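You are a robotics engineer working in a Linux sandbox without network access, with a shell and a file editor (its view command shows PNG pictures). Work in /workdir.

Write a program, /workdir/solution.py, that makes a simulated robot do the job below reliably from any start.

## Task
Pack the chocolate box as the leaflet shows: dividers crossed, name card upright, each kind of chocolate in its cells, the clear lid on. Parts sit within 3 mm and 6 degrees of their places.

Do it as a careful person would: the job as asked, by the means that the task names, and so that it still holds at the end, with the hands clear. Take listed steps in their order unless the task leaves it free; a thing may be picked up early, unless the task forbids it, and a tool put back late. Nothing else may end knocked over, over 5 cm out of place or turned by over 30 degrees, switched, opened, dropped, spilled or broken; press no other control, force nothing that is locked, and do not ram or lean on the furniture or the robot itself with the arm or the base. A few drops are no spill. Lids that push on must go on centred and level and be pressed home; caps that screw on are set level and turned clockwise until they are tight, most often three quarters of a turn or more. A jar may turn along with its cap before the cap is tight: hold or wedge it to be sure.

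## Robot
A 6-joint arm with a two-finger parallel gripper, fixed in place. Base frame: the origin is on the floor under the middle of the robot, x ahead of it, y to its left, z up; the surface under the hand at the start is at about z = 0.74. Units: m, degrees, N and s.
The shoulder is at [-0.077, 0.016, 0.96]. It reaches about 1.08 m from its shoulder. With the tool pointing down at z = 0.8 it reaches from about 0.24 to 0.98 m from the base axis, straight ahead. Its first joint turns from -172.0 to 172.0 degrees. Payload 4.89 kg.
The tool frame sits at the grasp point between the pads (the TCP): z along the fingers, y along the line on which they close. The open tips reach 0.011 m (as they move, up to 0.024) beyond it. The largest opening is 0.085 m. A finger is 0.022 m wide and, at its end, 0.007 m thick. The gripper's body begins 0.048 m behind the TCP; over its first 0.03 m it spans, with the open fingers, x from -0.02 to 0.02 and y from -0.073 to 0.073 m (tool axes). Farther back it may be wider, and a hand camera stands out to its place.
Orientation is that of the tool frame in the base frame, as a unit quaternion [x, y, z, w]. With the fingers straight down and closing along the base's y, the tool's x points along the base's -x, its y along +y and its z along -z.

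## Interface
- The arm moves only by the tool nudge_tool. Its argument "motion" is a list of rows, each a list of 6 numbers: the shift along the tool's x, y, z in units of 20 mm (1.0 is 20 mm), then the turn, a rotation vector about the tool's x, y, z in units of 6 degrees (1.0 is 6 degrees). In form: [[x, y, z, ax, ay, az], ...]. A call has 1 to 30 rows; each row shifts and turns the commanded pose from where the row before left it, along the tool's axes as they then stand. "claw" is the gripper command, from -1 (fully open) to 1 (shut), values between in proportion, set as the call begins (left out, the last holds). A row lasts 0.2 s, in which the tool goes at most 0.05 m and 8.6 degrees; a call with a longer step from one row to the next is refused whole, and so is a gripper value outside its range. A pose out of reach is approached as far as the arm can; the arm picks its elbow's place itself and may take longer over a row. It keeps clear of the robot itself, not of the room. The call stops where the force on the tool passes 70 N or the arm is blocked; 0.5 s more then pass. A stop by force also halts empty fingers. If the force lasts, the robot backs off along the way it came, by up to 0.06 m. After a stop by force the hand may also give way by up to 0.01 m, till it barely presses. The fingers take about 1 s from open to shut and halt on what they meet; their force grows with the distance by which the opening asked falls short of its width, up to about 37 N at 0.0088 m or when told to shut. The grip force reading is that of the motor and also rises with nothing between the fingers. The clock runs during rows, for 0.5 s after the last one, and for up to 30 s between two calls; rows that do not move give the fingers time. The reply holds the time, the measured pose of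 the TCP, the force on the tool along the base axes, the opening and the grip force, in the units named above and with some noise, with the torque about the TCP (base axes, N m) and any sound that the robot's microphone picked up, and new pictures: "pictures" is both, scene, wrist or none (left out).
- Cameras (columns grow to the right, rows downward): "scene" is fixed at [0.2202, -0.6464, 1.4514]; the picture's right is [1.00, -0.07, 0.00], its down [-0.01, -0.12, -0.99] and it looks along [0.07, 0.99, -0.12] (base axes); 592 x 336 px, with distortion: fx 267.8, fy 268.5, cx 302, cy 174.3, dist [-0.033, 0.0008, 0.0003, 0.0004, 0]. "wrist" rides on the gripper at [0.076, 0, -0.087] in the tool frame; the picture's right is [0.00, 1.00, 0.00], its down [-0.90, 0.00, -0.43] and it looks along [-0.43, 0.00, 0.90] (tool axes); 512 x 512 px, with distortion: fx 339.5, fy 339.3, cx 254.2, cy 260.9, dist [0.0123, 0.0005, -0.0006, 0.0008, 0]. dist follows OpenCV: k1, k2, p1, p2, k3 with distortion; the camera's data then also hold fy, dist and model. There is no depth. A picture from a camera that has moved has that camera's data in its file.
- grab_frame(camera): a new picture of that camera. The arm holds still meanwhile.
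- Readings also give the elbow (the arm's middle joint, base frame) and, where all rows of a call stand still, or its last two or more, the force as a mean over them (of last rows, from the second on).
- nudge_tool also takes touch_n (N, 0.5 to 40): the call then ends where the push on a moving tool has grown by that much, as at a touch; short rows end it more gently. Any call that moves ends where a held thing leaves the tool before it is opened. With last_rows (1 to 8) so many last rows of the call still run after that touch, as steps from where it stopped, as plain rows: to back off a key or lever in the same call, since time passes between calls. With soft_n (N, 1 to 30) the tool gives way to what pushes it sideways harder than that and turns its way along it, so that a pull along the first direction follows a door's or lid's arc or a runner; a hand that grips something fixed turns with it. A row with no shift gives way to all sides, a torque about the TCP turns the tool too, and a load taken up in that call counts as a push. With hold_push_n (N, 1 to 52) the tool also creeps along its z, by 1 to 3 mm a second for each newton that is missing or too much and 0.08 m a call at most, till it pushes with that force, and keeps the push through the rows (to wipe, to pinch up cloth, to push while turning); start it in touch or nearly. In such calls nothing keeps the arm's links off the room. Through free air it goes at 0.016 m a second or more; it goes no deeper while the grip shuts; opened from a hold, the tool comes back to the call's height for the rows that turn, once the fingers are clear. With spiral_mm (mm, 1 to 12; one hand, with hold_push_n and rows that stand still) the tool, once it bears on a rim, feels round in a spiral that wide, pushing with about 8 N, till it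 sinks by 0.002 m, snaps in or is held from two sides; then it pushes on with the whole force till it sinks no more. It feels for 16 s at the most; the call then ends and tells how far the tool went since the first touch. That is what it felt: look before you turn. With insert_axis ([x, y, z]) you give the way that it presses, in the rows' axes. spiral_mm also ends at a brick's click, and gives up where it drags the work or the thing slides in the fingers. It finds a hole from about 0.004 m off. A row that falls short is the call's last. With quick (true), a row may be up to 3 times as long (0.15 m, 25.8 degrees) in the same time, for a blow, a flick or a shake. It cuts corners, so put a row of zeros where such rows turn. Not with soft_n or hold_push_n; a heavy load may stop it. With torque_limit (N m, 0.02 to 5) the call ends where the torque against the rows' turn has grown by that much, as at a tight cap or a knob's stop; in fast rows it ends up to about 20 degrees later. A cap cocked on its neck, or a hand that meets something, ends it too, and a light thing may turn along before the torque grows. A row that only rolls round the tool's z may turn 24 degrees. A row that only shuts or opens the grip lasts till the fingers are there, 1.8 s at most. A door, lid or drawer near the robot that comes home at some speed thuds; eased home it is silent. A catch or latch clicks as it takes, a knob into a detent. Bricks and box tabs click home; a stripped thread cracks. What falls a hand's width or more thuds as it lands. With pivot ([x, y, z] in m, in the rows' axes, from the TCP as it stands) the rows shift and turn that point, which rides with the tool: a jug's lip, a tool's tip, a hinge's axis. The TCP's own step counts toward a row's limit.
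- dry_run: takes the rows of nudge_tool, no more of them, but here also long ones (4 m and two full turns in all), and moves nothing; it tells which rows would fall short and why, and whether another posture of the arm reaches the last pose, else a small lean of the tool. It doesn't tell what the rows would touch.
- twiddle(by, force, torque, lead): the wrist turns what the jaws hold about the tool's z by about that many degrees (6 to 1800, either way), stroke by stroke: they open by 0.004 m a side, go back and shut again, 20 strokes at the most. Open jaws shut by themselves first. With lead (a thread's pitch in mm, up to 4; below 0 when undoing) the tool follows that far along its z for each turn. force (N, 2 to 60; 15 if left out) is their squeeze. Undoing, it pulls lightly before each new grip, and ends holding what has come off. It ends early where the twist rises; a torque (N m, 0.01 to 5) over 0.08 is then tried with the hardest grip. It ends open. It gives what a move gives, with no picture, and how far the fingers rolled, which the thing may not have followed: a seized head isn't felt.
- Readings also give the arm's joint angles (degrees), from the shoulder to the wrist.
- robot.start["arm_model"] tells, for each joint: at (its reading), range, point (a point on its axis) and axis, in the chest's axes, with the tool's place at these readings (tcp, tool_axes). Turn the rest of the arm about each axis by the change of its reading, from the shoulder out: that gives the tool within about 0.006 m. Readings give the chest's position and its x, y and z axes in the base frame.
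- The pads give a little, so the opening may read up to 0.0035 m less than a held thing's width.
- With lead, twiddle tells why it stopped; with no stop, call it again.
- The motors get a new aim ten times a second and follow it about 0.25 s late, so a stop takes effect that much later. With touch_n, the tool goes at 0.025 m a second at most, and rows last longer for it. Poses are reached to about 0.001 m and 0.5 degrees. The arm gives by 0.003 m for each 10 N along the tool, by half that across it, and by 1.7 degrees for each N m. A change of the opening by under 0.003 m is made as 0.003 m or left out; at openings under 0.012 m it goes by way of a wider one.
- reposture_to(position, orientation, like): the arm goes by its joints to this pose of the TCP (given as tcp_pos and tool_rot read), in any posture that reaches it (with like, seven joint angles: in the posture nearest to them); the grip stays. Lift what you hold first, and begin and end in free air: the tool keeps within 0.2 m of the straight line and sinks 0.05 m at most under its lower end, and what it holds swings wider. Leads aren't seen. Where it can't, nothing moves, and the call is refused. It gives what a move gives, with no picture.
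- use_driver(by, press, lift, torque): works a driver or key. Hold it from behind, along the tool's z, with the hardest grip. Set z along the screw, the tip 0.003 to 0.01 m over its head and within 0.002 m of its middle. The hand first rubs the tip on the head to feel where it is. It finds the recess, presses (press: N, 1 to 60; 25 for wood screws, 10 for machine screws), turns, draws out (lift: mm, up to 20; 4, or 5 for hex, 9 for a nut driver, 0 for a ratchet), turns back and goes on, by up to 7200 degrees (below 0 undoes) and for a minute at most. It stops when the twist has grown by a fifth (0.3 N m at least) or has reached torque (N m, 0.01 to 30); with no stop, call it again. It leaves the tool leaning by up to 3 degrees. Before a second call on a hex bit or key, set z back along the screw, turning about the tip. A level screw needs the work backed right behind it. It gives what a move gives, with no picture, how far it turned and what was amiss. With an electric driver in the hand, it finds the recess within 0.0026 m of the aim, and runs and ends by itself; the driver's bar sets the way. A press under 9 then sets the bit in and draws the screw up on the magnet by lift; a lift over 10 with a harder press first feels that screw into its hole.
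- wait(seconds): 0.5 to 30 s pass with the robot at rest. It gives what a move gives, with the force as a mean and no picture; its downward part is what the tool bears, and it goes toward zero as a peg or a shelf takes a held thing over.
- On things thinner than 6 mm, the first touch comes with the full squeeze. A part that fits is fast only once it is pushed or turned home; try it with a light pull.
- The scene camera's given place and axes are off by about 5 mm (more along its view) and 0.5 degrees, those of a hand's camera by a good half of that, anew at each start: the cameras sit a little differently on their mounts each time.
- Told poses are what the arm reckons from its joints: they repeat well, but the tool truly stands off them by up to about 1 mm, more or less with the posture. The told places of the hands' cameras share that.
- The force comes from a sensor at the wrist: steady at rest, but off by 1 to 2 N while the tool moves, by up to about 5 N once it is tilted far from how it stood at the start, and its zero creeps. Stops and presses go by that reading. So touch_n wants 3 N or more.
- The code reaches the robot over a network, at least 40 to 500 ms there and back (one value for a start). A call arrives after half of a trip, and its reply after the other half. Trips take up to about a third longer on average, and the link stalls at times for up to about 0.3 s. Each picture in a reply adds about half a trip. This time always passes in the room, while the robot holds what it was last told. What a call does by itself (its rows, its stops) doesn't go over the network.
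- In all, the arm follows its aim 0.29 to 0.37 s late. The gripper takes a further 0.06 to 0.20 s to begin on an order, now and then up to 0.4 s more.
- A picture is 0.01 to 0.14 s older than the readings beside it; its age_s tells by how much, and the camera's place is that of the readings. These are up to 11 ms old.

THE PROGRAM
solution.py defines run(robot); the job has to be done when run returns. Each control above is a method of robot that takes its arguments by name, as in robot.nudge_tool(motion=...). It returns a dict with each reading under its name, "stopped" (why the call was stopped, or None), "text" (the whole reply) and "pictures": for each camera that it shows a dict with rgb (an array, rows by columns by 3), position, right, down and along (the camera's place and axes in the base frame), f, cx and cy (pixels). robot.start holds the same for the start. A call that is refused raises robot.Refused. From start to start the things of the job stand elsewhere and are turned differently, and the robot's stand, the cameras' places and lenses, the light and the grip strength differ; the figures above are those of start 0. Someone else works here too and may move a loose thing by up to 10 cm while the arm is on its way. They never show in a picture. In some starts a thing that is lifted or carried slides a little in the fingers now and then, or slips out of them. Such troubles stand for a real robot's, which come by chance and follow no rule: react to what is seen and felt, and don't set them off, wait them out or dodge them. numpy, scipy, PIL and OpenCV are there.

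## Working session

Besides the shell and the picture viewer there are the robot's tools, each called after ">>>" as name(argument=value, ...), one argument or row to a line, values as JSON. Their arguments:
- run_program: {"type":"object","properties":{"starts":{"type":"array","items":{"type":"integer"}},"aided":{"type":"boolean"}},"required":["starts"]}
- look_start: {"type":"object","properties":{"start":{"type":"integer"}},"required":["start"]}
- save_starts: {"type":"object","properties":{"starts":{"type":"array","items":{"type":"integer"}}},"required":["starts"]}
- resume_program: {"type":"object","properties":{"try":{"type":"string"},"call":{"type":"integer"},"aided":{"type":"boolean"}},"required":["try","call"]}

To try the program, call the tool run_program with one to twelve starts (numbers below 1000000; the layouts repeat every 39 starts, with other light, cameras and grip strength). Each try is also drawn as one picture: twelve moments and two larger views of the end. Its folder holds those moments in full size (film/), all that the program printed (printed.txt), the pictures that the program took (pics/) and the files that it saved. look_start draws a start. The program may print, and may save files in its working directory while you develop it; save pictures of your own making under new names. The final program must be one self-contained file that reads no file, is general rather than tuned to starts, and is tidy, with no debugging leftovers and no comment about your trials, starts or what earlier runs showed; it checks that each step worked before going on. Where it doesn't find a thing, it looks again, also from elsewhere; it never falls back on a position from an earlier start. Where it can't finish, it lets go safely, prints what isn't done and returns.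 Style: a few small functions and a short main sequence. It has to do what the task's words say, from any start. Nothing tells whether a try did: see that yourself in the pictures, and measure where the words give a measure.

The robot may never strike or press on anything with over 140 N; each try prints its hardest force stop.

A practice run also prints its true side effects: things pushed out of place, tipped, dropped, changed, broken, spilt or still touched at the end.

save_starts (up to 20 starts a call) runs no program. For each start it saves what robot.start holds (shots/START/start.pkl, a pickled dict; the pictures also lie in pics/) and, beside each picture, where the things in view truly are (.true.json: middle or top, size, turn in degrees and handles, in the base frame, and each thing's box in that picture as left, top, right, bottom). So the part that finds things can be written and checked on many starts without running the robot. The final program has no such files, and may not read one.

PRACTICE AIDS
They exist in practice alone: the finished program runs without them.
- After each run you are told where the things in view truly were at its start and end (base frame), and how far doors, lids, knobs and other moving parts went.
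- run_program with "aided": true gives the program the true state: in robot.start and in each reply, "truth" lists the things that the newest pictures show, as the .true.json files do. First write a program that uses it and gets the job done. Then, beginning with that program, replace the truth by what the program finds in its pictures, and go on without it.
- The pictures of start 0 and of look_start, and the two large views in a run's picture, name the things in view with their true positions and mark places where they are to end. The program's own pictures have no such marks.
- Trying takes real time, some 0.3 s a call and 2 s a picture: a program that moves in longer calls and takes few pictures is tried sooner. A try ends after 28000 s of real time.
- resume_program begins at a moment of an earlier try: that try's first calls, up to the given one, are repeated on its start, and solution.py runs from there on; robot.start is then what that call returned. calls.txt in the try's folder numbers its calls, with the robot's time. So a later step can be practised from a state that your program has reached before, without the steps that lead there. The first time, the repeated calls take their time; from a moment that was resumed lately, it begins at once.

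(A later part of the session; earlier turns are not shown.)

View /workdir/tmp/m_scene_0.png

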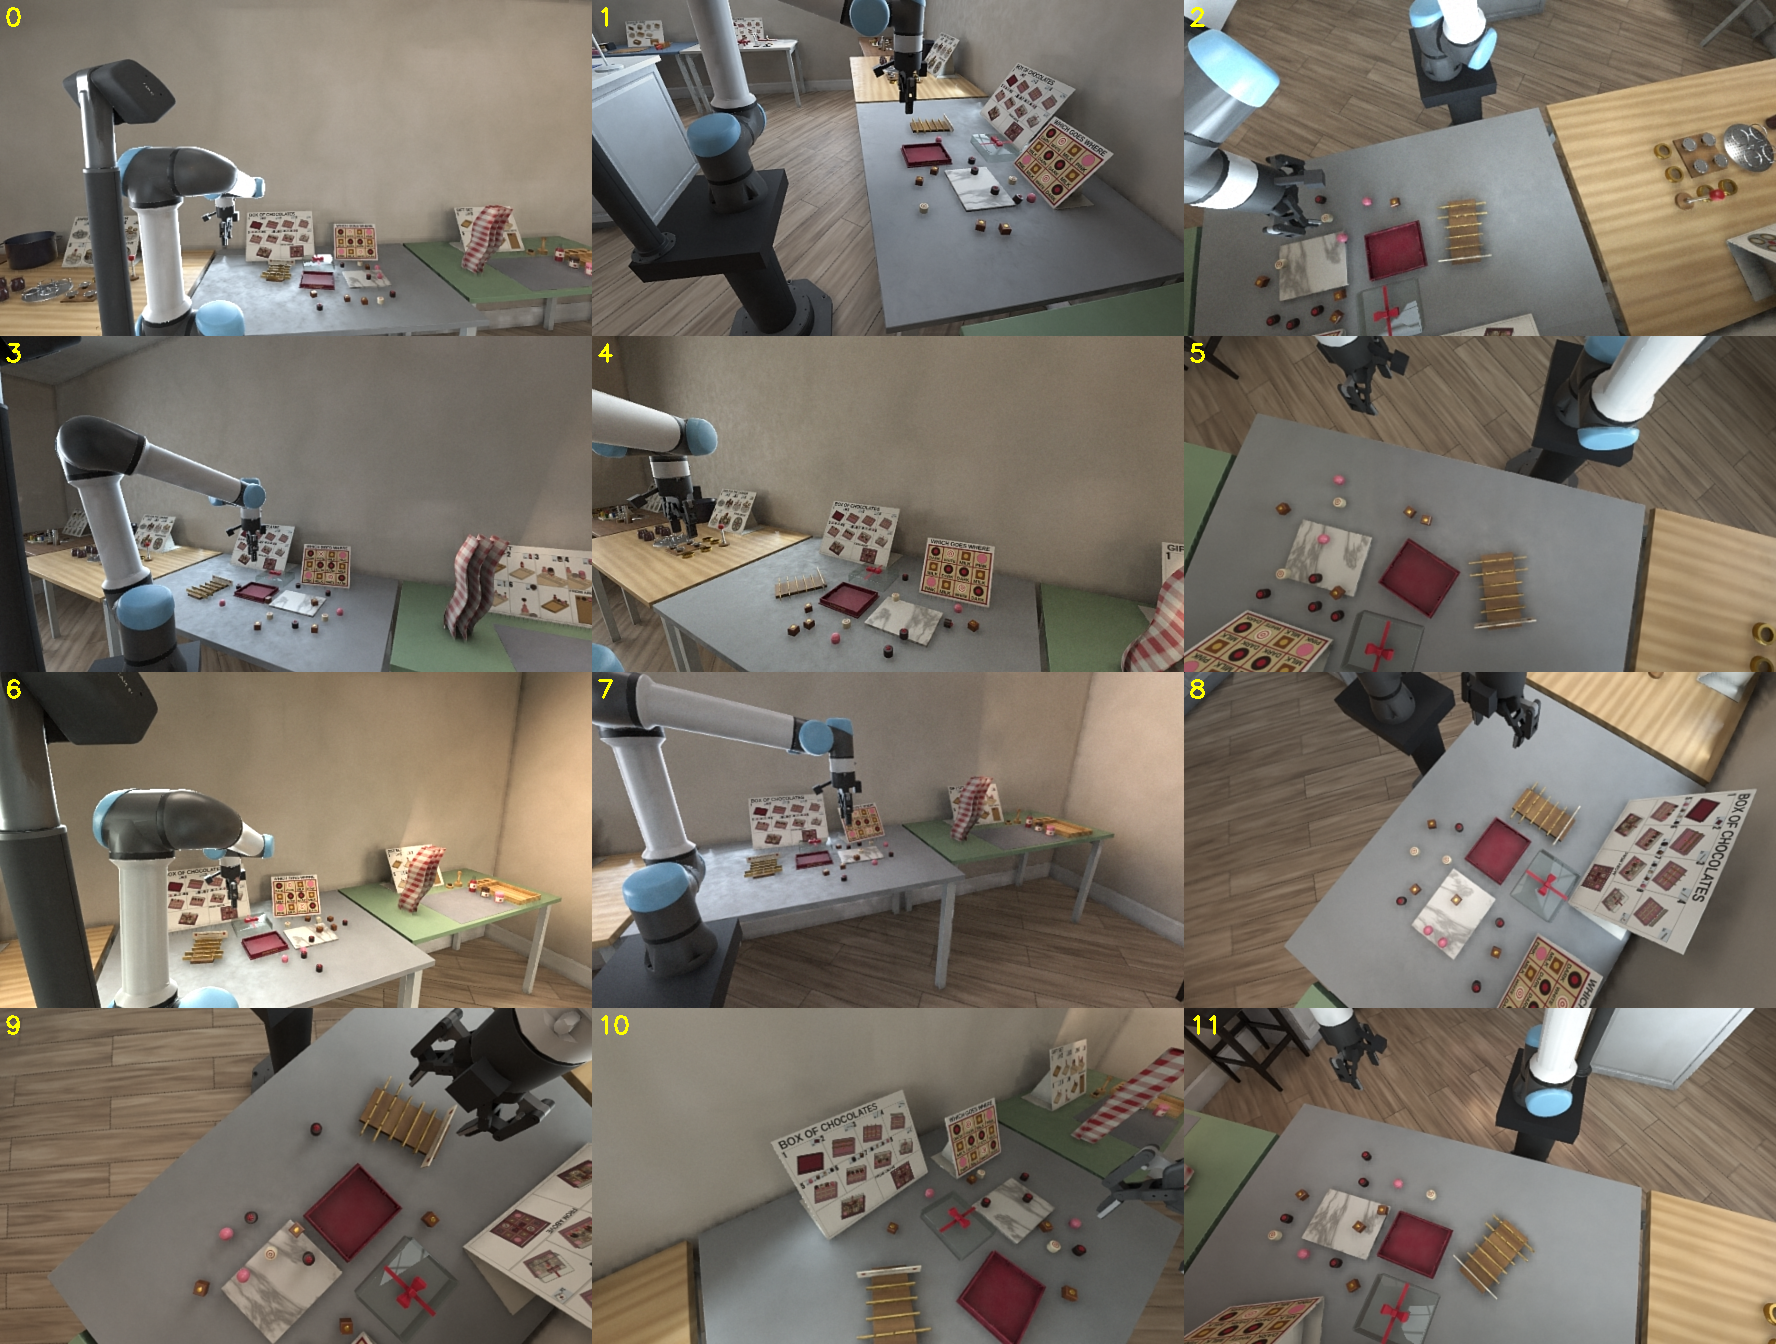

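View /workdir/tmp/m_wrist_0.png

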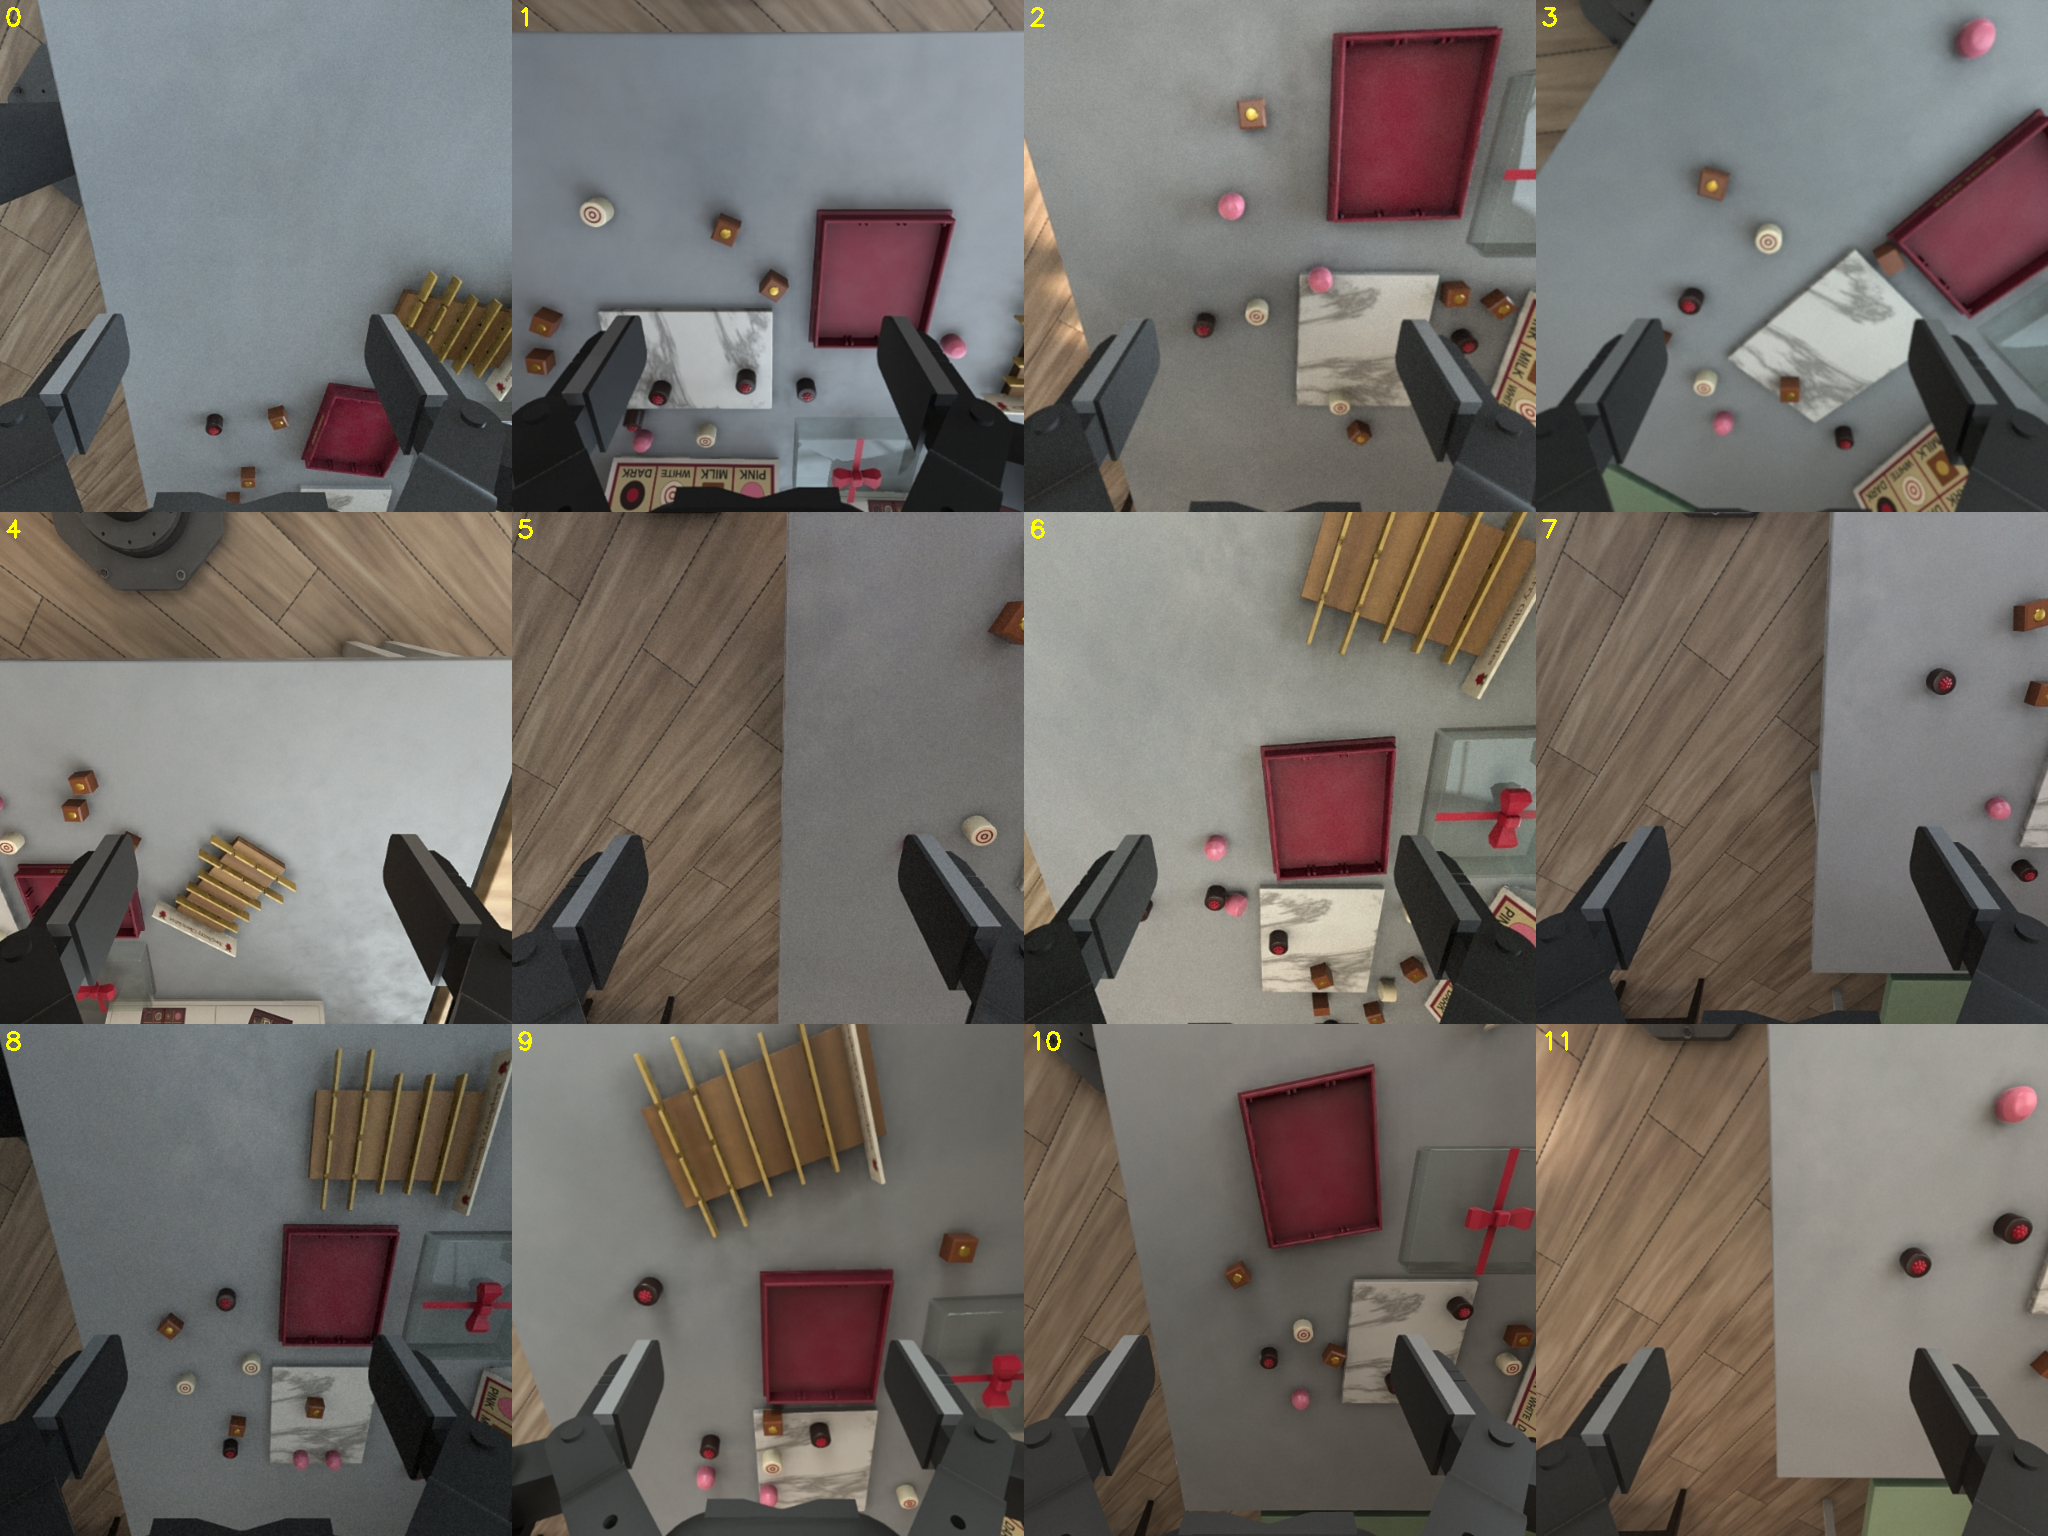

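View /workdir/tmp/m_scene_12.png

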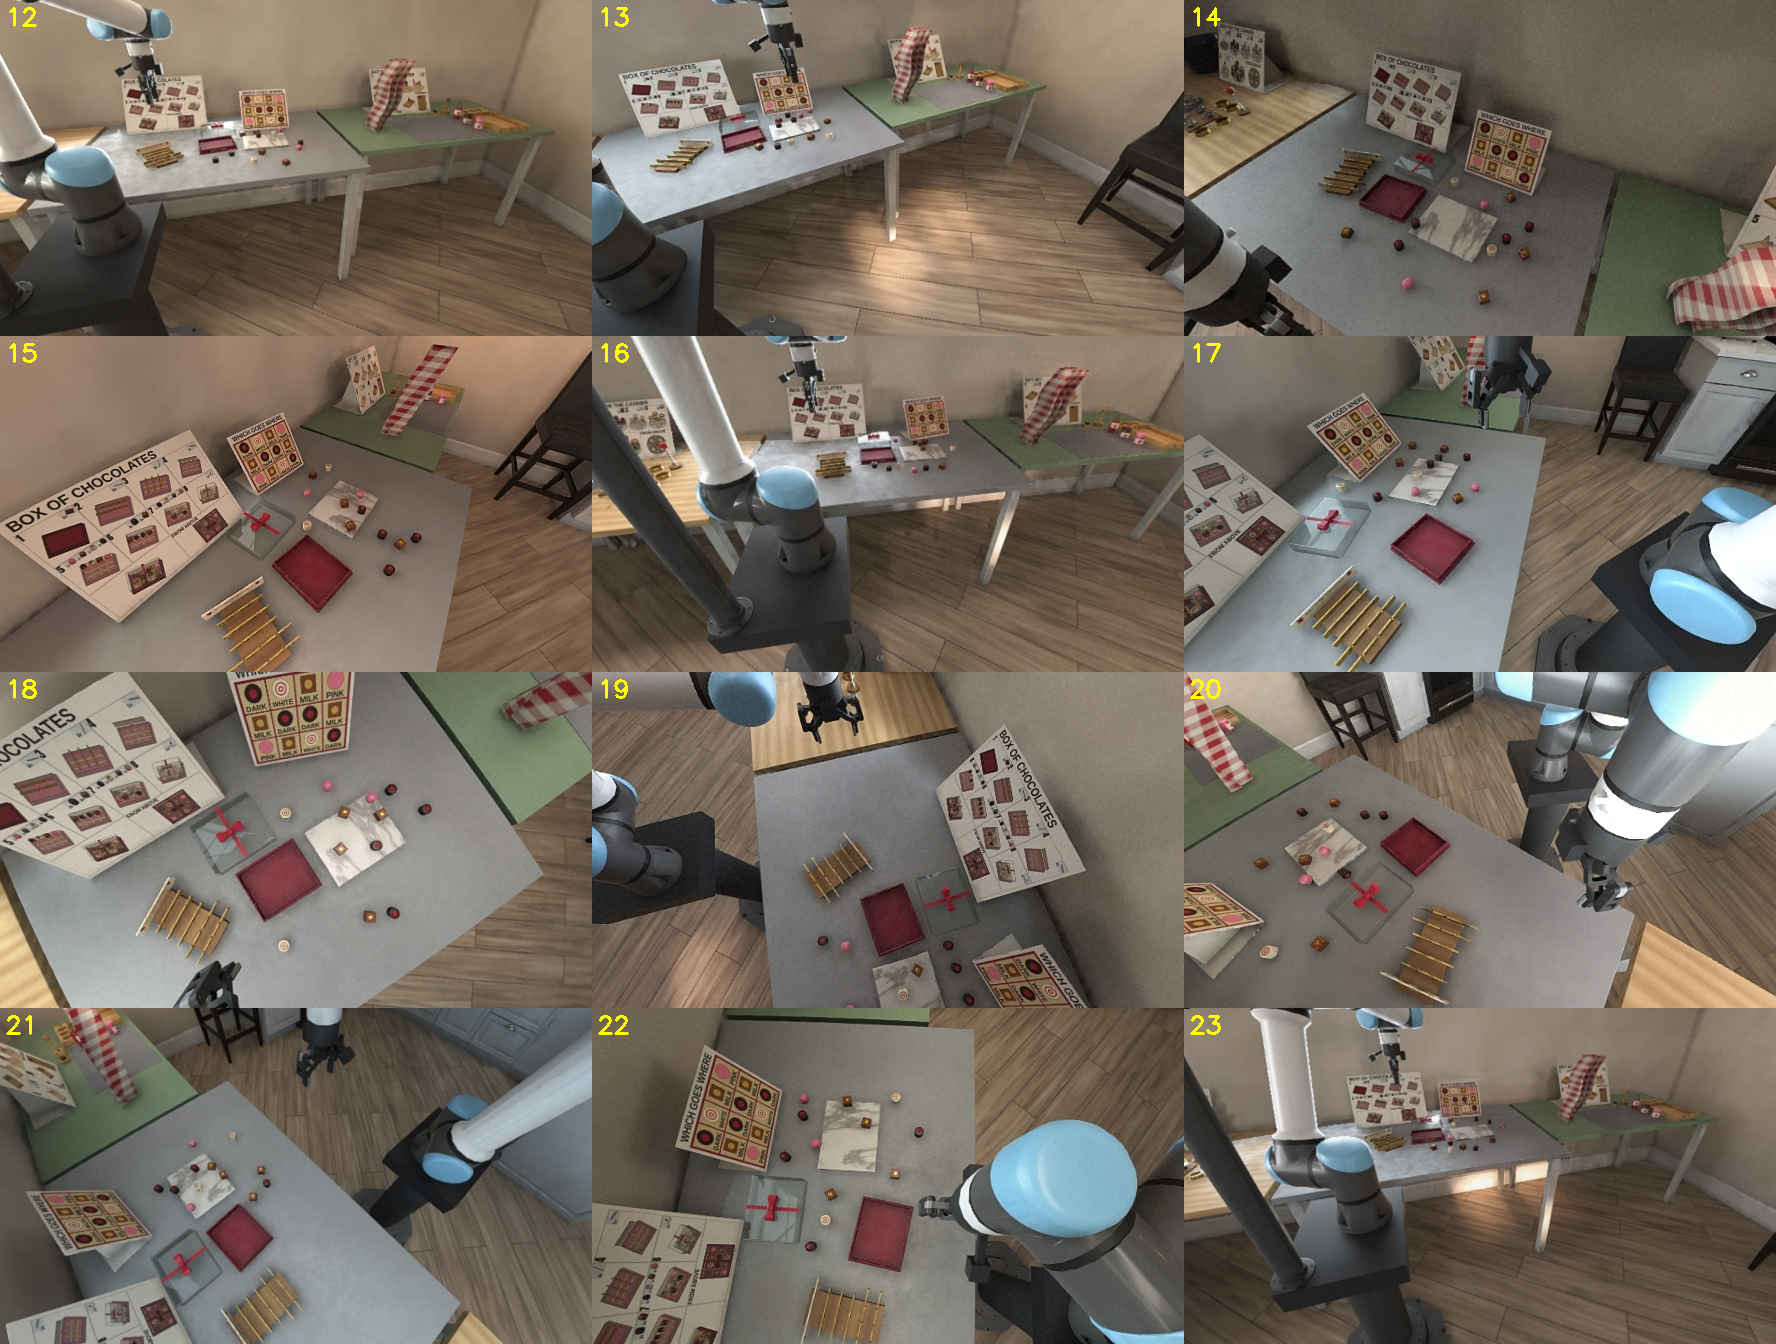

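View /workdir/tmp/m_scene_24.png

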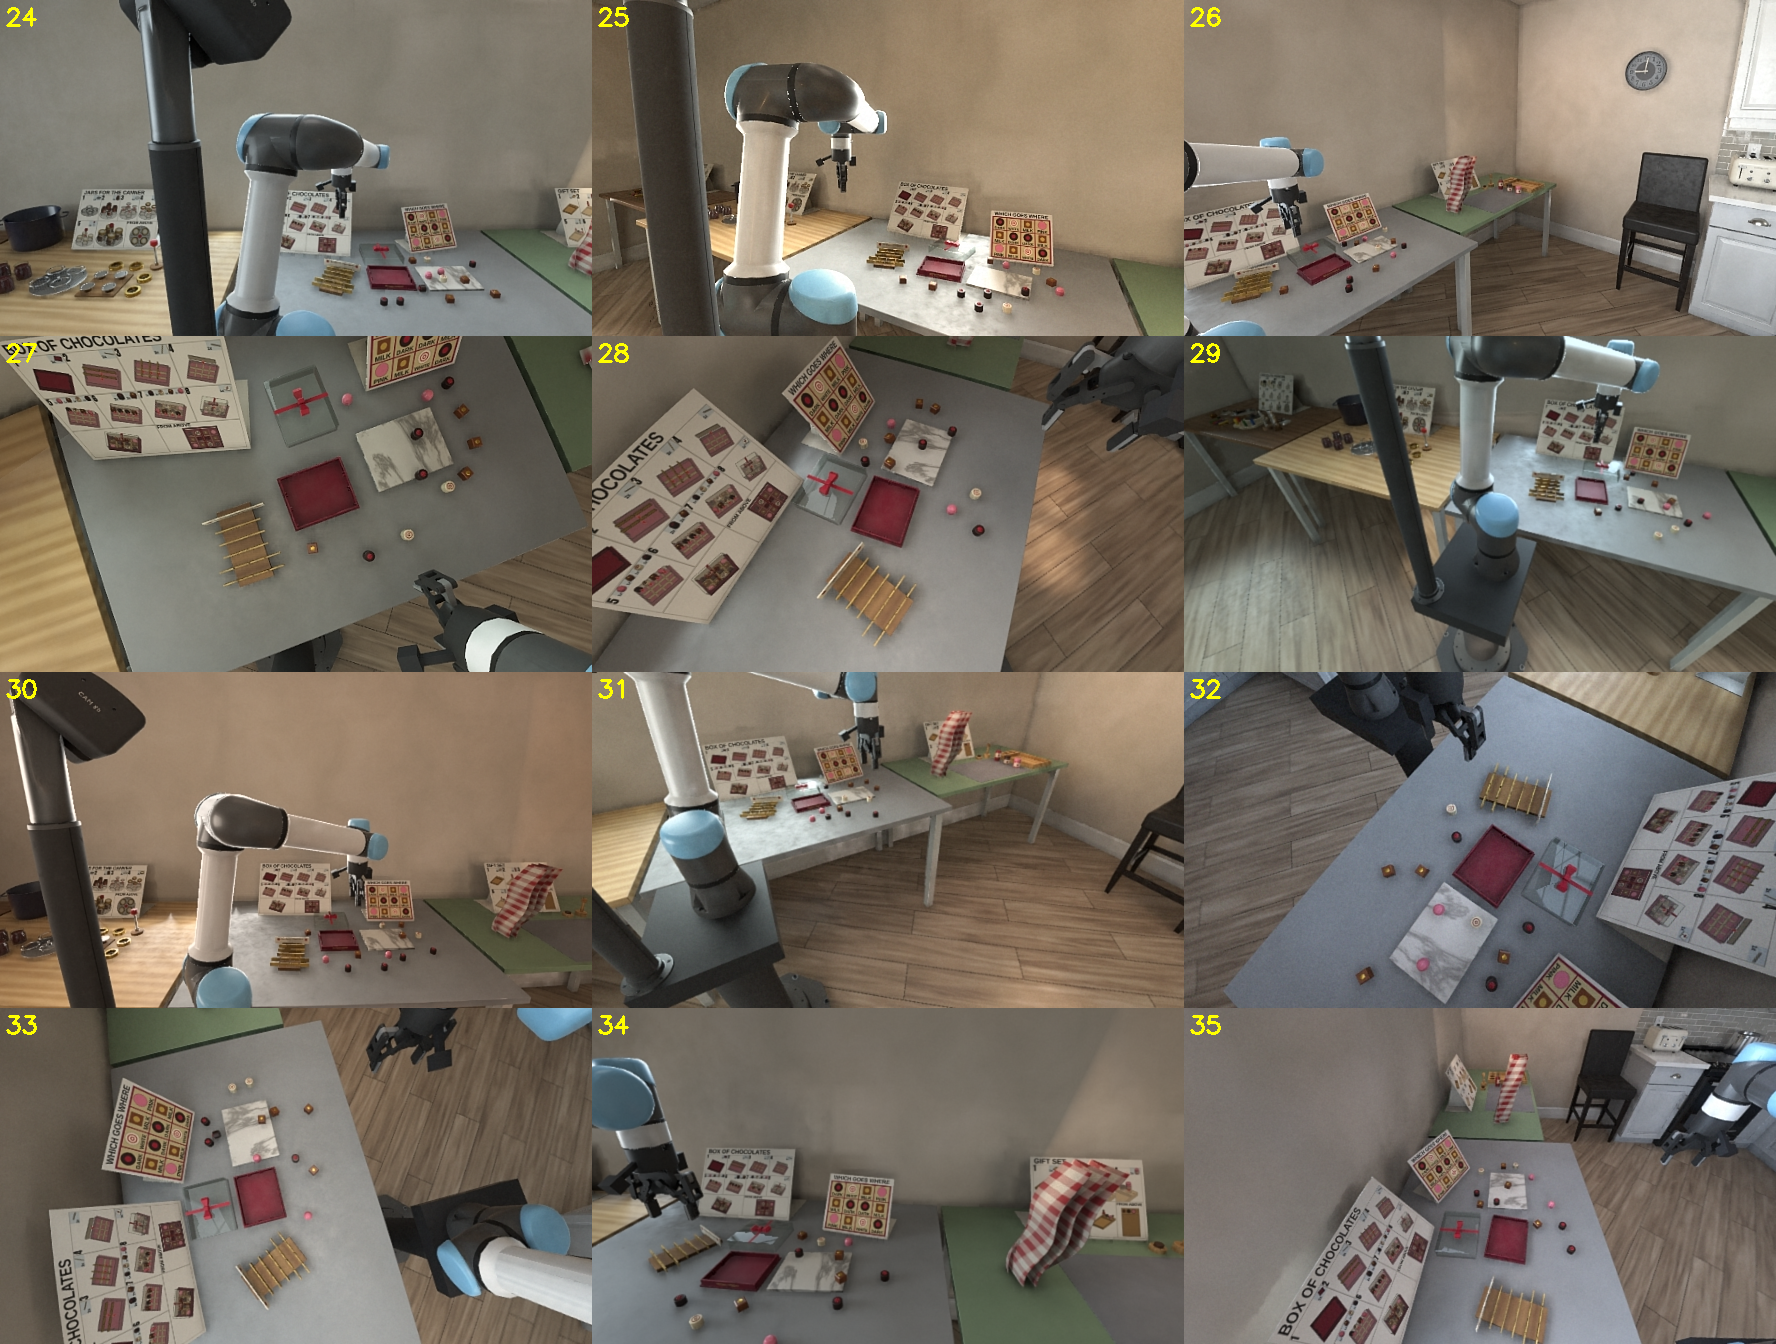

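```bash
cd /workdir; cat > geo.py <<'E'
import numpy as np, cv2, json, pickle
def K(p): return np.array([[p['f'],0,p['cx']],[0,p['fy'],p['cy']],[0,0,1.]])
def Rc(p): return np.array([p['right'],p['down'],p['along']],float).T
def rays(p,uv):
    n=cv2.undistortPoints(np.asarray(uv,float).reshape(-1,1,2),K(p),np.array(p['dist'],float)).reshape(-1,2)
    return np.c_[n,np.ones(len(n))]@Rc(p).T
def onplane(p,uv,z):
    r=rays(p,uv); c=np.array(p['position'])
    return c+r*((z-c[2])/r[:,2])[:,None]
def proj(p,X):
    X=(np.asarray(X,float).reshape(-1,3)-p['position'])@Rc(p)
    return cv2.projectPoints(X,np.zeros(3),np.zeros(3),K(p),np.array(p['dist'],float))[0].reshape(-1,2)
def start(i): return pickle.load(open(f'/workdir/shots/{i}/start.pkl','rb'))
E
python3 - <<'E'
from geo import *
p=start(27)['pictures']['scene']
print(onplane(p,[[93,459-336],[250,449-336],[368,390-336],[456,372-336],[305,405-336]],0.745))
cv2.imwrite('tmp/a.png',cv2.resize(p['rgb'][:,:,::-1],None,fx=3,fy=3,interpolation=cv2.INTER_CUBIC))
E
cat shots/7/pics/000_scene.true.json | python3 -c "
import json,sys
for t in json.load(sys.stdin)['things']: print(t)"
```

```text
[[-0.23395938  0.87505696  0.745     ]
 [ 0.16823468  0.74713243  0.745     ]
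 [ 0.51884562  0.78657521  0.745     ]
 [ 0.76502301  0.75090456  0.745     ]
 [ 0.3458204   0.80723286  0.745     ]]
{'name': 'chocolate box', 'centre': [0.412, 0.613, 0.751], 'size': [0.177, 0.145, 0.023], 'yaw': 2.0, 'tilt': 0, 'foot_top_z': [0.74, 0.763], 'box': [203, 178, 242, 198]}
{'name': 'long divider', 'centre': [0.189, 0.526, 0.756], 'size': [0.159, 0.003, 0.016], 'yaw': 5.0, 'tilt': 0, 'foot_top_z': [0.748, 0.764], 'box': [152, 196, 190, 206]}
{'name': 'long divider', 'centre': [0.186, 0.558, 0.756], 'size': [0.159, 0.003, 0.016], 'yaw': 5.0, 'tilt': 0, 'foot_top_z': [0.748, 0.764], 'box': [152, 193, 190, 202]}
{'name': 'short divider', 'centre': [0.184, 0.59, 0.756], 'size': [0.118, 0.003, 0.016], 'yaw': 5.0, 'tilt': 0, 'foot_top_z': [0.748, 0.764], 'box': [158, 191, 185, 198]}
{'name': 'short divider', 'centre': [0.181, 0.622, 0.756], 'size': [0.118, 0.003, 0.016], 'yaw': 5.0, 'tilt': 0, 'foot_top_z': [0.748, 0.764], 'box': [158, 189, 185, 195]}
{'name': 'short divider', 'centre': [0.178, 0.654, 0.756], 'size': [0.118, 0.003, 0.016], 'yaw': 5.0, 'tilt': 0, 'foot_top_z': [0.748, 0.764], 'box': [159, 186, 185, 192]}
{'name': 'name card', 'centre': [0.175, 0.685, 0.764], 'size': [0.158, 0.003, 0.032], 'yaw': 5.0, 'tilt': 0, 'foot_top_z': [0.748, 0.78], 'box': [154, 181, 189, 191]}
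{'name': 'dark chocolate', 'centre': [0.524, 0.361, 0.754], 'size': [0.027, 0.027, 0.027], 'yaw': -136.0, 'tilt': 0, 'foot_top_z': [0.74, 0.767], 'box': [249, 203, 255, 209]}
{'name': 'dark chocolate', 'centre': [0.799, 0.536, 0.754], 'size': [0.027, 0.027, 0.027], 'yaw': 31.0, 'tilt': 0, 'foot_top_z': [0.74, 0.767], 'box': [297, 180, 302, 185]}
{'name': 'milk chocolate', 'centre': [0.618, 0.537, 0.761], 'size': [0.025, 0.025, 0.022], 'yaw': -157.0, 'tilt': 0, 'foot_top_z': [0.75, 0.772], 'box': [262, 182, 269, 189]}
{'name': 'milk chocolate', 'centre': [0.557, 0.744, 0.751], 'size': [0.025, 0.025, 0.022], 'yaw': -158.0, 'tilt': 0, 'foot_top_z': [0.74, 0.762], 'box': [244, 172, 250, 178]}
{'name': 'milk chocolate', 'centre': [0.538, 0.481, 0.751], 'size': [0.025, 0.025, 0.022], 'yaw': 179.0, 'tilt': 0, 'foot_top_z': [0.74, 0.762], 'box': [247, 190, 254, 198]}
{'name': 'milk chocolate', 'centre': [0.456, 0.442, 0.751], 'size': [0.025, 0.025, 0.022], 'yaw': -165.0, 'tilt': 0, 'foot_top_z': [0.74, 0.762], 'box': [230, 197, 238, 204]}
{'name': 'pink chocolate', 'centre': [0.693, 0.47, 0.752], 'size': [0.027, 0.027, 0.025], 'yaw': 130.0, 'tilt': 0, 'foot_top_z': [0.74, 0.765], 'box': [280, 188, 286, 193]}
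{'name': 'white chocolate', 'centre': [0.655, 0.607, 0.76], 'size': [0.027, 0.027, 0.021], 'yaw': 17.0, 'tilt': 0, 'foot_top_z': [0.75, 0.771], 'box': [266, 177, 271, 182]}
{'name': 'clear lid', 'centre': [0.433, 0.785, 0.767], 'size': [0.176, 0.144, 0.054], 'yaw': 0.0, 'tilt': 0, 'foot_top_z': [0.74, 0.794], 'box': [206, 165, 241, 181]}
```

View /workdir/tmp/a.png

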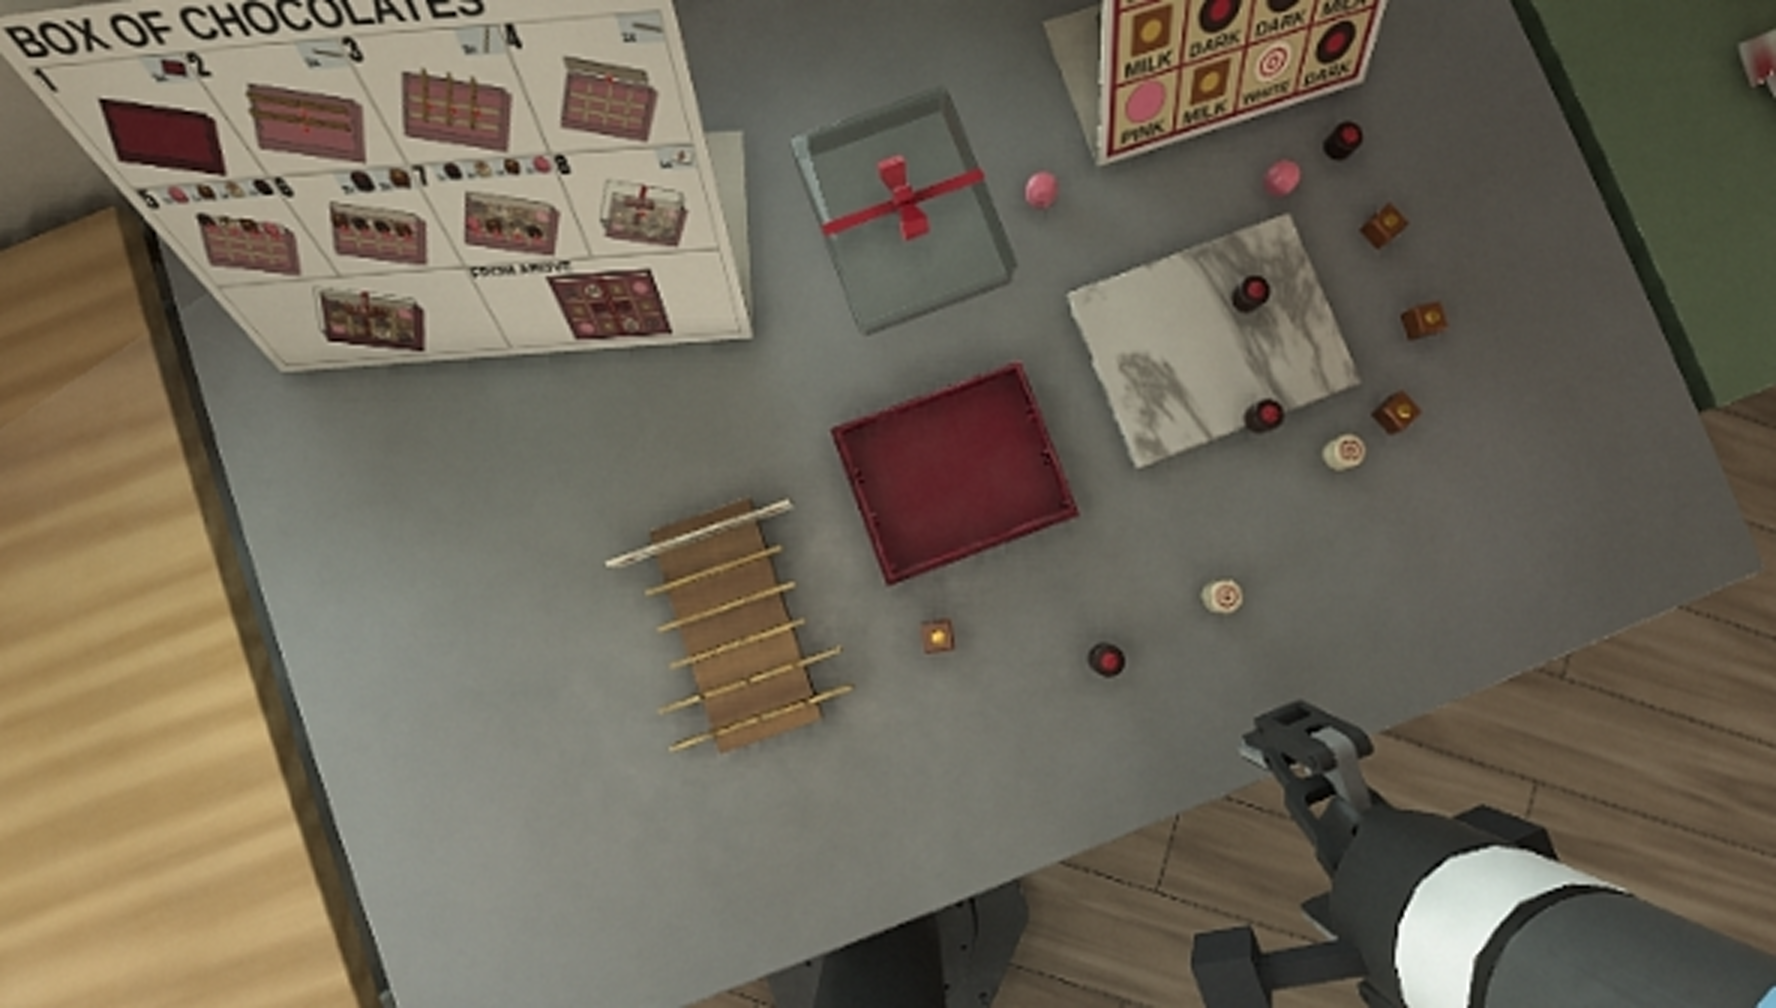

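```bash
cd /workdir; cat > lib0.py <<'E'
import numpy as np, cv2, pickle
from scipy.spatial.transform import Rotation as Rot, Slerp
CAM_P=np.array([0.076,0,-0.087]); CAM_R=np.array([[0,1,0],[-0.903,0,-0.43],[-0.43,0,0.903]]).T
def down(yaw):
    # tool pointing down; yaw: base direction of the tool's -x (the way the camera looks)
    return (Rot.from_euler('z',yaw,degrees=True)*Rot.from_quat([0,1,0,0])).as_matrix()
class Arm:
    def __init__(s,robot):
        s.r=robot; s.last=robot.start; s.n=0
    @property
    def p(s): return np.array(s.last['tcp_pos'])
    @property
    def R(s): return Rot.from_quat(s.last['tool_rot']).as_matrix()
    def rows(s,p,R,step=0.04,turn=8.0):
        p0,R0=s.p,s.R
        rv=Rot.from_matrix(R0.T@R).as_rotvec()
        n=max(1,int(np.ceil(max(np.linalg.norm(p-p0)/step,np.degrees(np.linalg.norm(rv))/turn))))
        out=[]
        for i in range(n):
            Ri=R0@Rot.from_rotvec(rv*i/n).as_matrix()
            out.append(list(Ri.T@(p-p0)/n/0.02)+list(np.degrees(rv)/n/6))
        return [[float(v) for v in r] for r in out]
    def go(s,p,R=None,step=0.04,**k):
        p=np.array(p,float); R=s.R if R is None else R
        rows=s.rows(p,R,step)
        while rows:
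            s.last=s.r.nudge_tool(motion=rows[:30],**k); rows=rows[30:]
            if s.last['stopped']: print('STOP',s.last['stopped']); break
        print('go',np.round(p,4),'err',np.round((s.p-p)*1000,1),'rot',np.round(np.degrees(Rot.from_matrix(s.R.T@R).as_rotvec()),2),'F',s.last['contact_force'],'w',s.last['width'],'t',s.last['time_s'],'J',s.last['joint angles'])
        return s.last
    def snap(s,name=None,cam='wrist'):
        r=s.r.grab_frame(camera=cam); s.n+=1
        name=name or f'v{s.n:02d}'
        pickle.dump(r,open(f'{name}.pkl','wb'))
        return r['pictures'][cam]
    def look(s,cam,target,hdg=None):
        cam=np.array(cam,float); a=np.array(target)-cam; a/=np.linalg.norm(a)
        h=np.array([a[0],a[1],0]) if hdg is None else np.array([np.cos(np.radians(hdg)),np.sin(np.radians(hdg)),0])
        right=np.cross([0,0,1],h); right-=a*(a@right); right/=np.linalg.norm(right)
        C=np.array([right,np.cross(a,right),a]).T
        R=Rot.from_matrix(C@CAM_R.T).as_matrix()
        s.go(cam-R@CAM_P,R)
E
cat lib0.py > solution.py; cat >> solution.py <<'E'
def run(robot):
    a=Arm(robot)
    print(robot.start.get('truth'))
    mid=np.array([-0.033,0.811,0.745]); nrm=np.array([-0.303,-0.953,0]); al=np.array([0.953,-0.303,0])
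    up=np.array([0,0,1.])*0.87-nrm*0.5; out=nrm*0.87+np.array([0,0,0.5])
    a.go([0.1,0.55,1.05],down(70))
    c=mid+up*0.16
    a.look(c+out*0.34,c-up*0.03); a.snap()
    print(a.last['text'])
    for v in (0.27,0.17,0.08):
        for u in (-0.11,0.11):
            c=mid+up*v+al*u
            a.look(c+out*0.19,c); a.snap()
    a.go([0.15,0.5,0.98],down(70))
    a.go([0.294,0.571,0.95],down(90)); a.snap()
    a.look([0.294,0.56,0.92],[0.294,0.58,0.75],90); a.snap()
    a.look([0.294,0.50,0.88],[0.294,0.60,0.75],90); a.snap()
    a.go([0.294,0.571,0.86],down(0)); a.snap()
    a.go([0.076,0.52,0.86],down(90)); a.snap()
    a.look([0.076,0.36,0.86],[0.076,0.5,0.75],90); a.snap()
    a.go([0.076,0.52,0.86],down(0)); a.snap()
    a.go([0.3,0.6,0.95],down(90)); 
    a.go([0.34,0.76,0.89],down(90)); a.snap()
    a.look([0.34,0.62,0.89],[0.34,0.77,0.77],90); a.snap()
    a.go([0.34,0.76,0.89],down(0)); a.snap()
    a.go([0.34,0.6,0.92],down(90),claw=1); a.snap()
    print(a.last['text'])
E
```

```text
(no output)
```

>>> run_program(
  starts=[27],
  aided=true,
)

```text
start 27: the program ran to its end; ended at 61 s after 39 calls; force stops 0; side effects: none; picture: runs/004_start27/film.png
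truly, at the start (base frame, m): chocolate box middle [0.294, 0.571, 0.751], turned 179.0 degrees; long divider middle [0.071, 0.435, 0.756], turned -2.0 degrees; long divider middle [0.072, 0.467, 0.756], turned -2.0 degrees; short divider middle [0.073, 0.499, 0.756], turned -2.0 degrees; short divider middle [0.074, 0.531, 0.756], turned -2.0 degrees; short divider middle [0.075, 0.563, 0.756], turned -2.0 degrees; name card middle [0.076, 0.595, 0.764], turned -2.0 degrees; dark chocolate middle [0.356, 0.376, 0.754], turned -16.0 degrees; dark chocolate middle [0.589, 0.623, 0.764], turned -162.0 degrees; dark chocolate middle [0.558, 0.52, 0.764], turned 73.0 degrees; dark chocolate middle [0.73, 0.726, 0.754], turned 22.0 degrees; milk chocolate middle [0.23, 0.445, 0.751], turned -13.0 degrees; milk chocolate middle [0.675, 0.482, 0.751], turned -69.0 degrees; milk chocolate middle [0.733, 0.641, 0.751], turned -158.0 degrees; milk chocolate middle [0.732, 0.548, 0.751], turned -97.0 degrees; pink chocolate middle [0.664, 0.714, 0.752], turned -68.0 degrees
truly, at the end (base frame, m): chocolate box middle [0.344, 0.566, 0.751], turned 180.0 degrees; long divider middle [0.071, 0.435, 0.756], turned -2.0 degrees; long divider middle [0.072, 0.467, 0.756], turned -2.0 degrees; short divider middle [0.073, 0.499, 0.756], turned -2.0 degrees; short divider middle [0.074, 0.531, 0.756], turned -2.0 degrees; short divider middle [0.075, 0.563, 0.756], turned -2.0 degrees; name card middle [0.076, 0.595, 0.764], turned -2.0 degrees; dark chocolate middle [0.356, 0.376, 0.754], turned -16.0 degrees; dark chocolate middle [0.589, 0.623, 0.764], turned -162.0 degrees; dark chocolate middle [0.558, 0.52, 0.764], turned 73.0 degrees; dark chocolate middle [0.73, 0.726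, 0.754], turned 22.0 degrees; milk chocolate middle [0.23, 0.445, 0.751], turned -13.0 degrees; milk chocolate middle [0.675, 0.482, 0.751], turned -69.0 degrees; milk chocolate middle [0.733, 0.641, 0.751], turned -158.0 degrees; milk chocolate middle [0.732, 0.548, 0.751], turned -97.0 degrees; pink chocolate middle [0.664, 0.714, 0.752], turned -68.0 degrees
5  0.8812] err [-0.6 -1.3  1. ] rot [-0.29  0.2  -0.09] F [0.5, 1.3, -0.7] w 0.0853 t 22.3 J [81.0, 37.2, 0.0, 97.3, 168.9, 95.2, 7.3]
go [0.15 0.5  0.98] err [-0.5  0.4 -0.2] rot [ 0.16 -0.03  0.21] F [-0.3, 0.6, -0.7] w 0.0853 t 26.1 J [64.5, 4.5, 0.0, 109.9, 114.4, 89.8, -5.7]
go [0.294 0.571 0.95 ] err [ 0.5 -1.3 -0.1] rot [-0.08 -0.08 -0.16] F [0.5, 0.4, -0.1] w 0.0853 t 28.1 J [55.1, 20.2, 0.0, 95.0, 115.1, 90.1, -34.7]
go [0.294  0.604  0.8132] err [ 0.2  0.3 -0.2] rot [-0.27 -0.22  0.12] F [0.3, 0.4, 0.6] w 0.0853 t 30.2 J [60.5, 41.4, 0.0, 80.6, 105.5, 99.4, -28.3]
go [0.294  0.5926 0.8109] err [-0.5  0.5  0.3] rot [ 0.06  0.32 -0.17] F [0.6, 1.5, -0.3] w 0.0853 t 32.3 J [53.5, 30.8, 0.0, 108.0, 148.8, 82.6, -35.7]
go [0.294 0.571 0.86 ] err [ 0.  -0.4  0.1] rot [ 0.   -0.23 -0.11] F [0.6, 0.5, -0.3] w 0.0853 t 35.9 J [55.1, 26.6, 0.0, 100.7, 127.2, 89.9, 55.2]
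go [0.076 0.52  0.86 ] err [ 0.3 -0.3 -0.2] rot [-0.32 -0.16  0.16] F [-0.1, -0.1, -0.6] w 0.0853 t 39.6 J [73.4, 15.9, 0.0, 117.1, 132.8, 90.3, -16.6]
go [0.076  0.4667 0.8158] err [-0.4 -0.1 -0.4] rot [ 0.08  0.36 -0.02] F [0.1, 1.7, -0.7] w 0.0853 t 41.7 J [65.5, 17.5, 0.0, 145.6, 187.6, 79.2, -22.1]
go [0.076 0.52  0.86 ] err [ 0.7  0.2 -1.1] rot [-0.23  0.23 -0.23] F [-0.2, 0.5, -1.0] w 0.0853 t 45.3 J [73.3, 16.0, 0.0, 117.0, 132.8, 90.2, 73.5]
go [0.3  0.6  0.95] err [ 0.   1.2 -0.5] rot [ 0.32 -0.16  0.16] F [0.2, 0.8, -0.6] w 0.0853 t 49.2 J [56.2, 24.2, 0.0, 89.2, 113.2, 89.8, -33.9]
go [0.34 0.76 0.89] err [0.1 0.  0.2] rot [ 0.16 -0.    0.16] F [0.0, -0.2, -0.1] w 0.0853 t 51.3 J [60.2, 49.1, 0.0, 56.5, 105.6, 90.0, -29.9]
go [0.34   0.7263 0.8449] err [0.1 0.7 0.4] rot [ 0.02 -0.06  0.08] F [0.2, 1.0, -0.6] w 0.0853 t 53.3 J [54.4, 40.8, 0.0, 89.8, 152.1, 75.4, -32.8]
go [0.34 0.76 0.89] err [ 0.  -1.2 -0.5] rot [-0.11  0.   -0.34] F [0.0, 0.7, -0.6] w 0.0853 t 57.0 J [60.2, 49.0, 0.0, 56.9, 105.8, 90.1, 60.5]
go [0.34 0.6  0.92] err [-0.4  0.2 -1. ] rot [-0.16  0.49  0.16] F [0.0, 1.0, -0.4] w 0.0 t 60.6 J [53.3, 27.5, 0.0, 89.2, 117.2, 89.8, -36.9]
time_s: 60.6
tcp_pos: [0.3396, 0.6002, 0.919]
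tool_rot: [0.708, -0.706, -0.002, -0.004]
contact_force: [0.0, 1.0, -0.4]
wrist_torque: [-0.15, 0.02, 0.01]
width: 0.0
grasp_force: 31.7
joint angles: [53.3, 27.5, 0.0, 89.2, 117.2, 89.8, -36.9]
elbow: [0.1721, 0.162, 1.3371]
joints allow a turn about the tool's z of: [210.0, -130.0]
chest position: [-0.0001, 0.0001, 0.96]
chest axes: [[1.0, 0.0, 0.0], [0.0, 1.0, 0.0], [0.0, 0.0, 1.0]]
```

```bash
cd /workdir; ls runs/004_start27 runs/004_start27/pics; cat runs/004_start27/calls.txt | head -8 | cut -c1-300; cat > mm.py <<'E'
import sys,cv2,numpy as np
def mont(files,out,cols=3,scale=1.0):
    ims=[cv2.imread(f) if isinstance(f,str) else f for f in files]
    ims=[cv2.resize(i,None,fx=scale,fy=scale,interpolation=cv2.INTER_CUBIC if scale>1 else cv2.INTER_AREA) for i in ims]
    h=max(i.shape[0] for i in ims); w=max(i.shape[1] for i in ims)
    ims=[cv2.copyMakeBorder(i,0,h-i.shape[0],0,w-i.shape[1],cv2.BORDER_CONSTANT) for i in ims]
    while len(ims)%cols: ims.append(np.zeros_like(ims[0]))
    cv2.imwrite(out,np.vstack([np.hstack(ims[j:j+cols]) for j in range(0,len(ims),cols)]))
if __name__=='__main__':
    mont(sys.argv[4:],sys.argv[1],int(sys.argv[2]),float(sys.argv[3]))
E
python3 - <<'E'
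import pickle,cv2
from mm import mont
ims=[pickle.load(open(f'runs/004_start27/v{i:02d}.pkl','rb'))['pictures']['wrist']['rgb'][::-1,::-1,::-1].copy() for i in range(1,19)]
mont(ims[1:7],'tmp/a.png',2,1.5)
mont(ims[0:1],'tmp/b.png',1,2.5)
E
```

```text
runs/004_start27:
calls.txt
film
film.png
pics
printed.txt
solution.py
v01.pkl
v02.pkl
v03.pkl
v04.pkl
v05.pkl
v06.pkl
v07.pkl
v08.pkl
v09.pkl
v10.pkl
v11.pkl
v12.pkl
v13.pkl
v14.pkl
v15.pkl
v16.pkl
v17.pkl
v18.pkl

runs/004_start27/pics:
000_scene.json
000_scene.png
000_wrist.json
000_wrist.png
004_wrist.json
004_wrist.png
006_wrist.json
006_wrist.png
009_wrist.json
009_wrist.png
011_wrist.json
011_wrist.png
014_wrist.json
014_wrist.png
016_wrist.json
016_wrist.png
019_wrist.json
019_wrist.png
023_wrist.json
023_wrist.png
025_wrist.json
025_wrist.png
027_wrist.json
027_wrist.png
030_wrist.json
030_wrist.png
032_wrist.json
032_wrist.png
035_wrist.json
035_wrist.png
037_wrist.json
037_wrist.png
041_wrist.json
041_wrist.png
043_wrist.json
043_wrist.png
046_wrist.json
046_wrist.png
048_wrist.json
048_wrist.png
1 2.9 s nudge_tool
2 5.0 s nudge_tool
3 5.3 s grab_frame
4 7.5 s nudge_tool
5 7.7 s grab_frame
6 10.1 s nudge_tool
7 10.4 s grab_frame
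8 13.0 s nudge_tool
```

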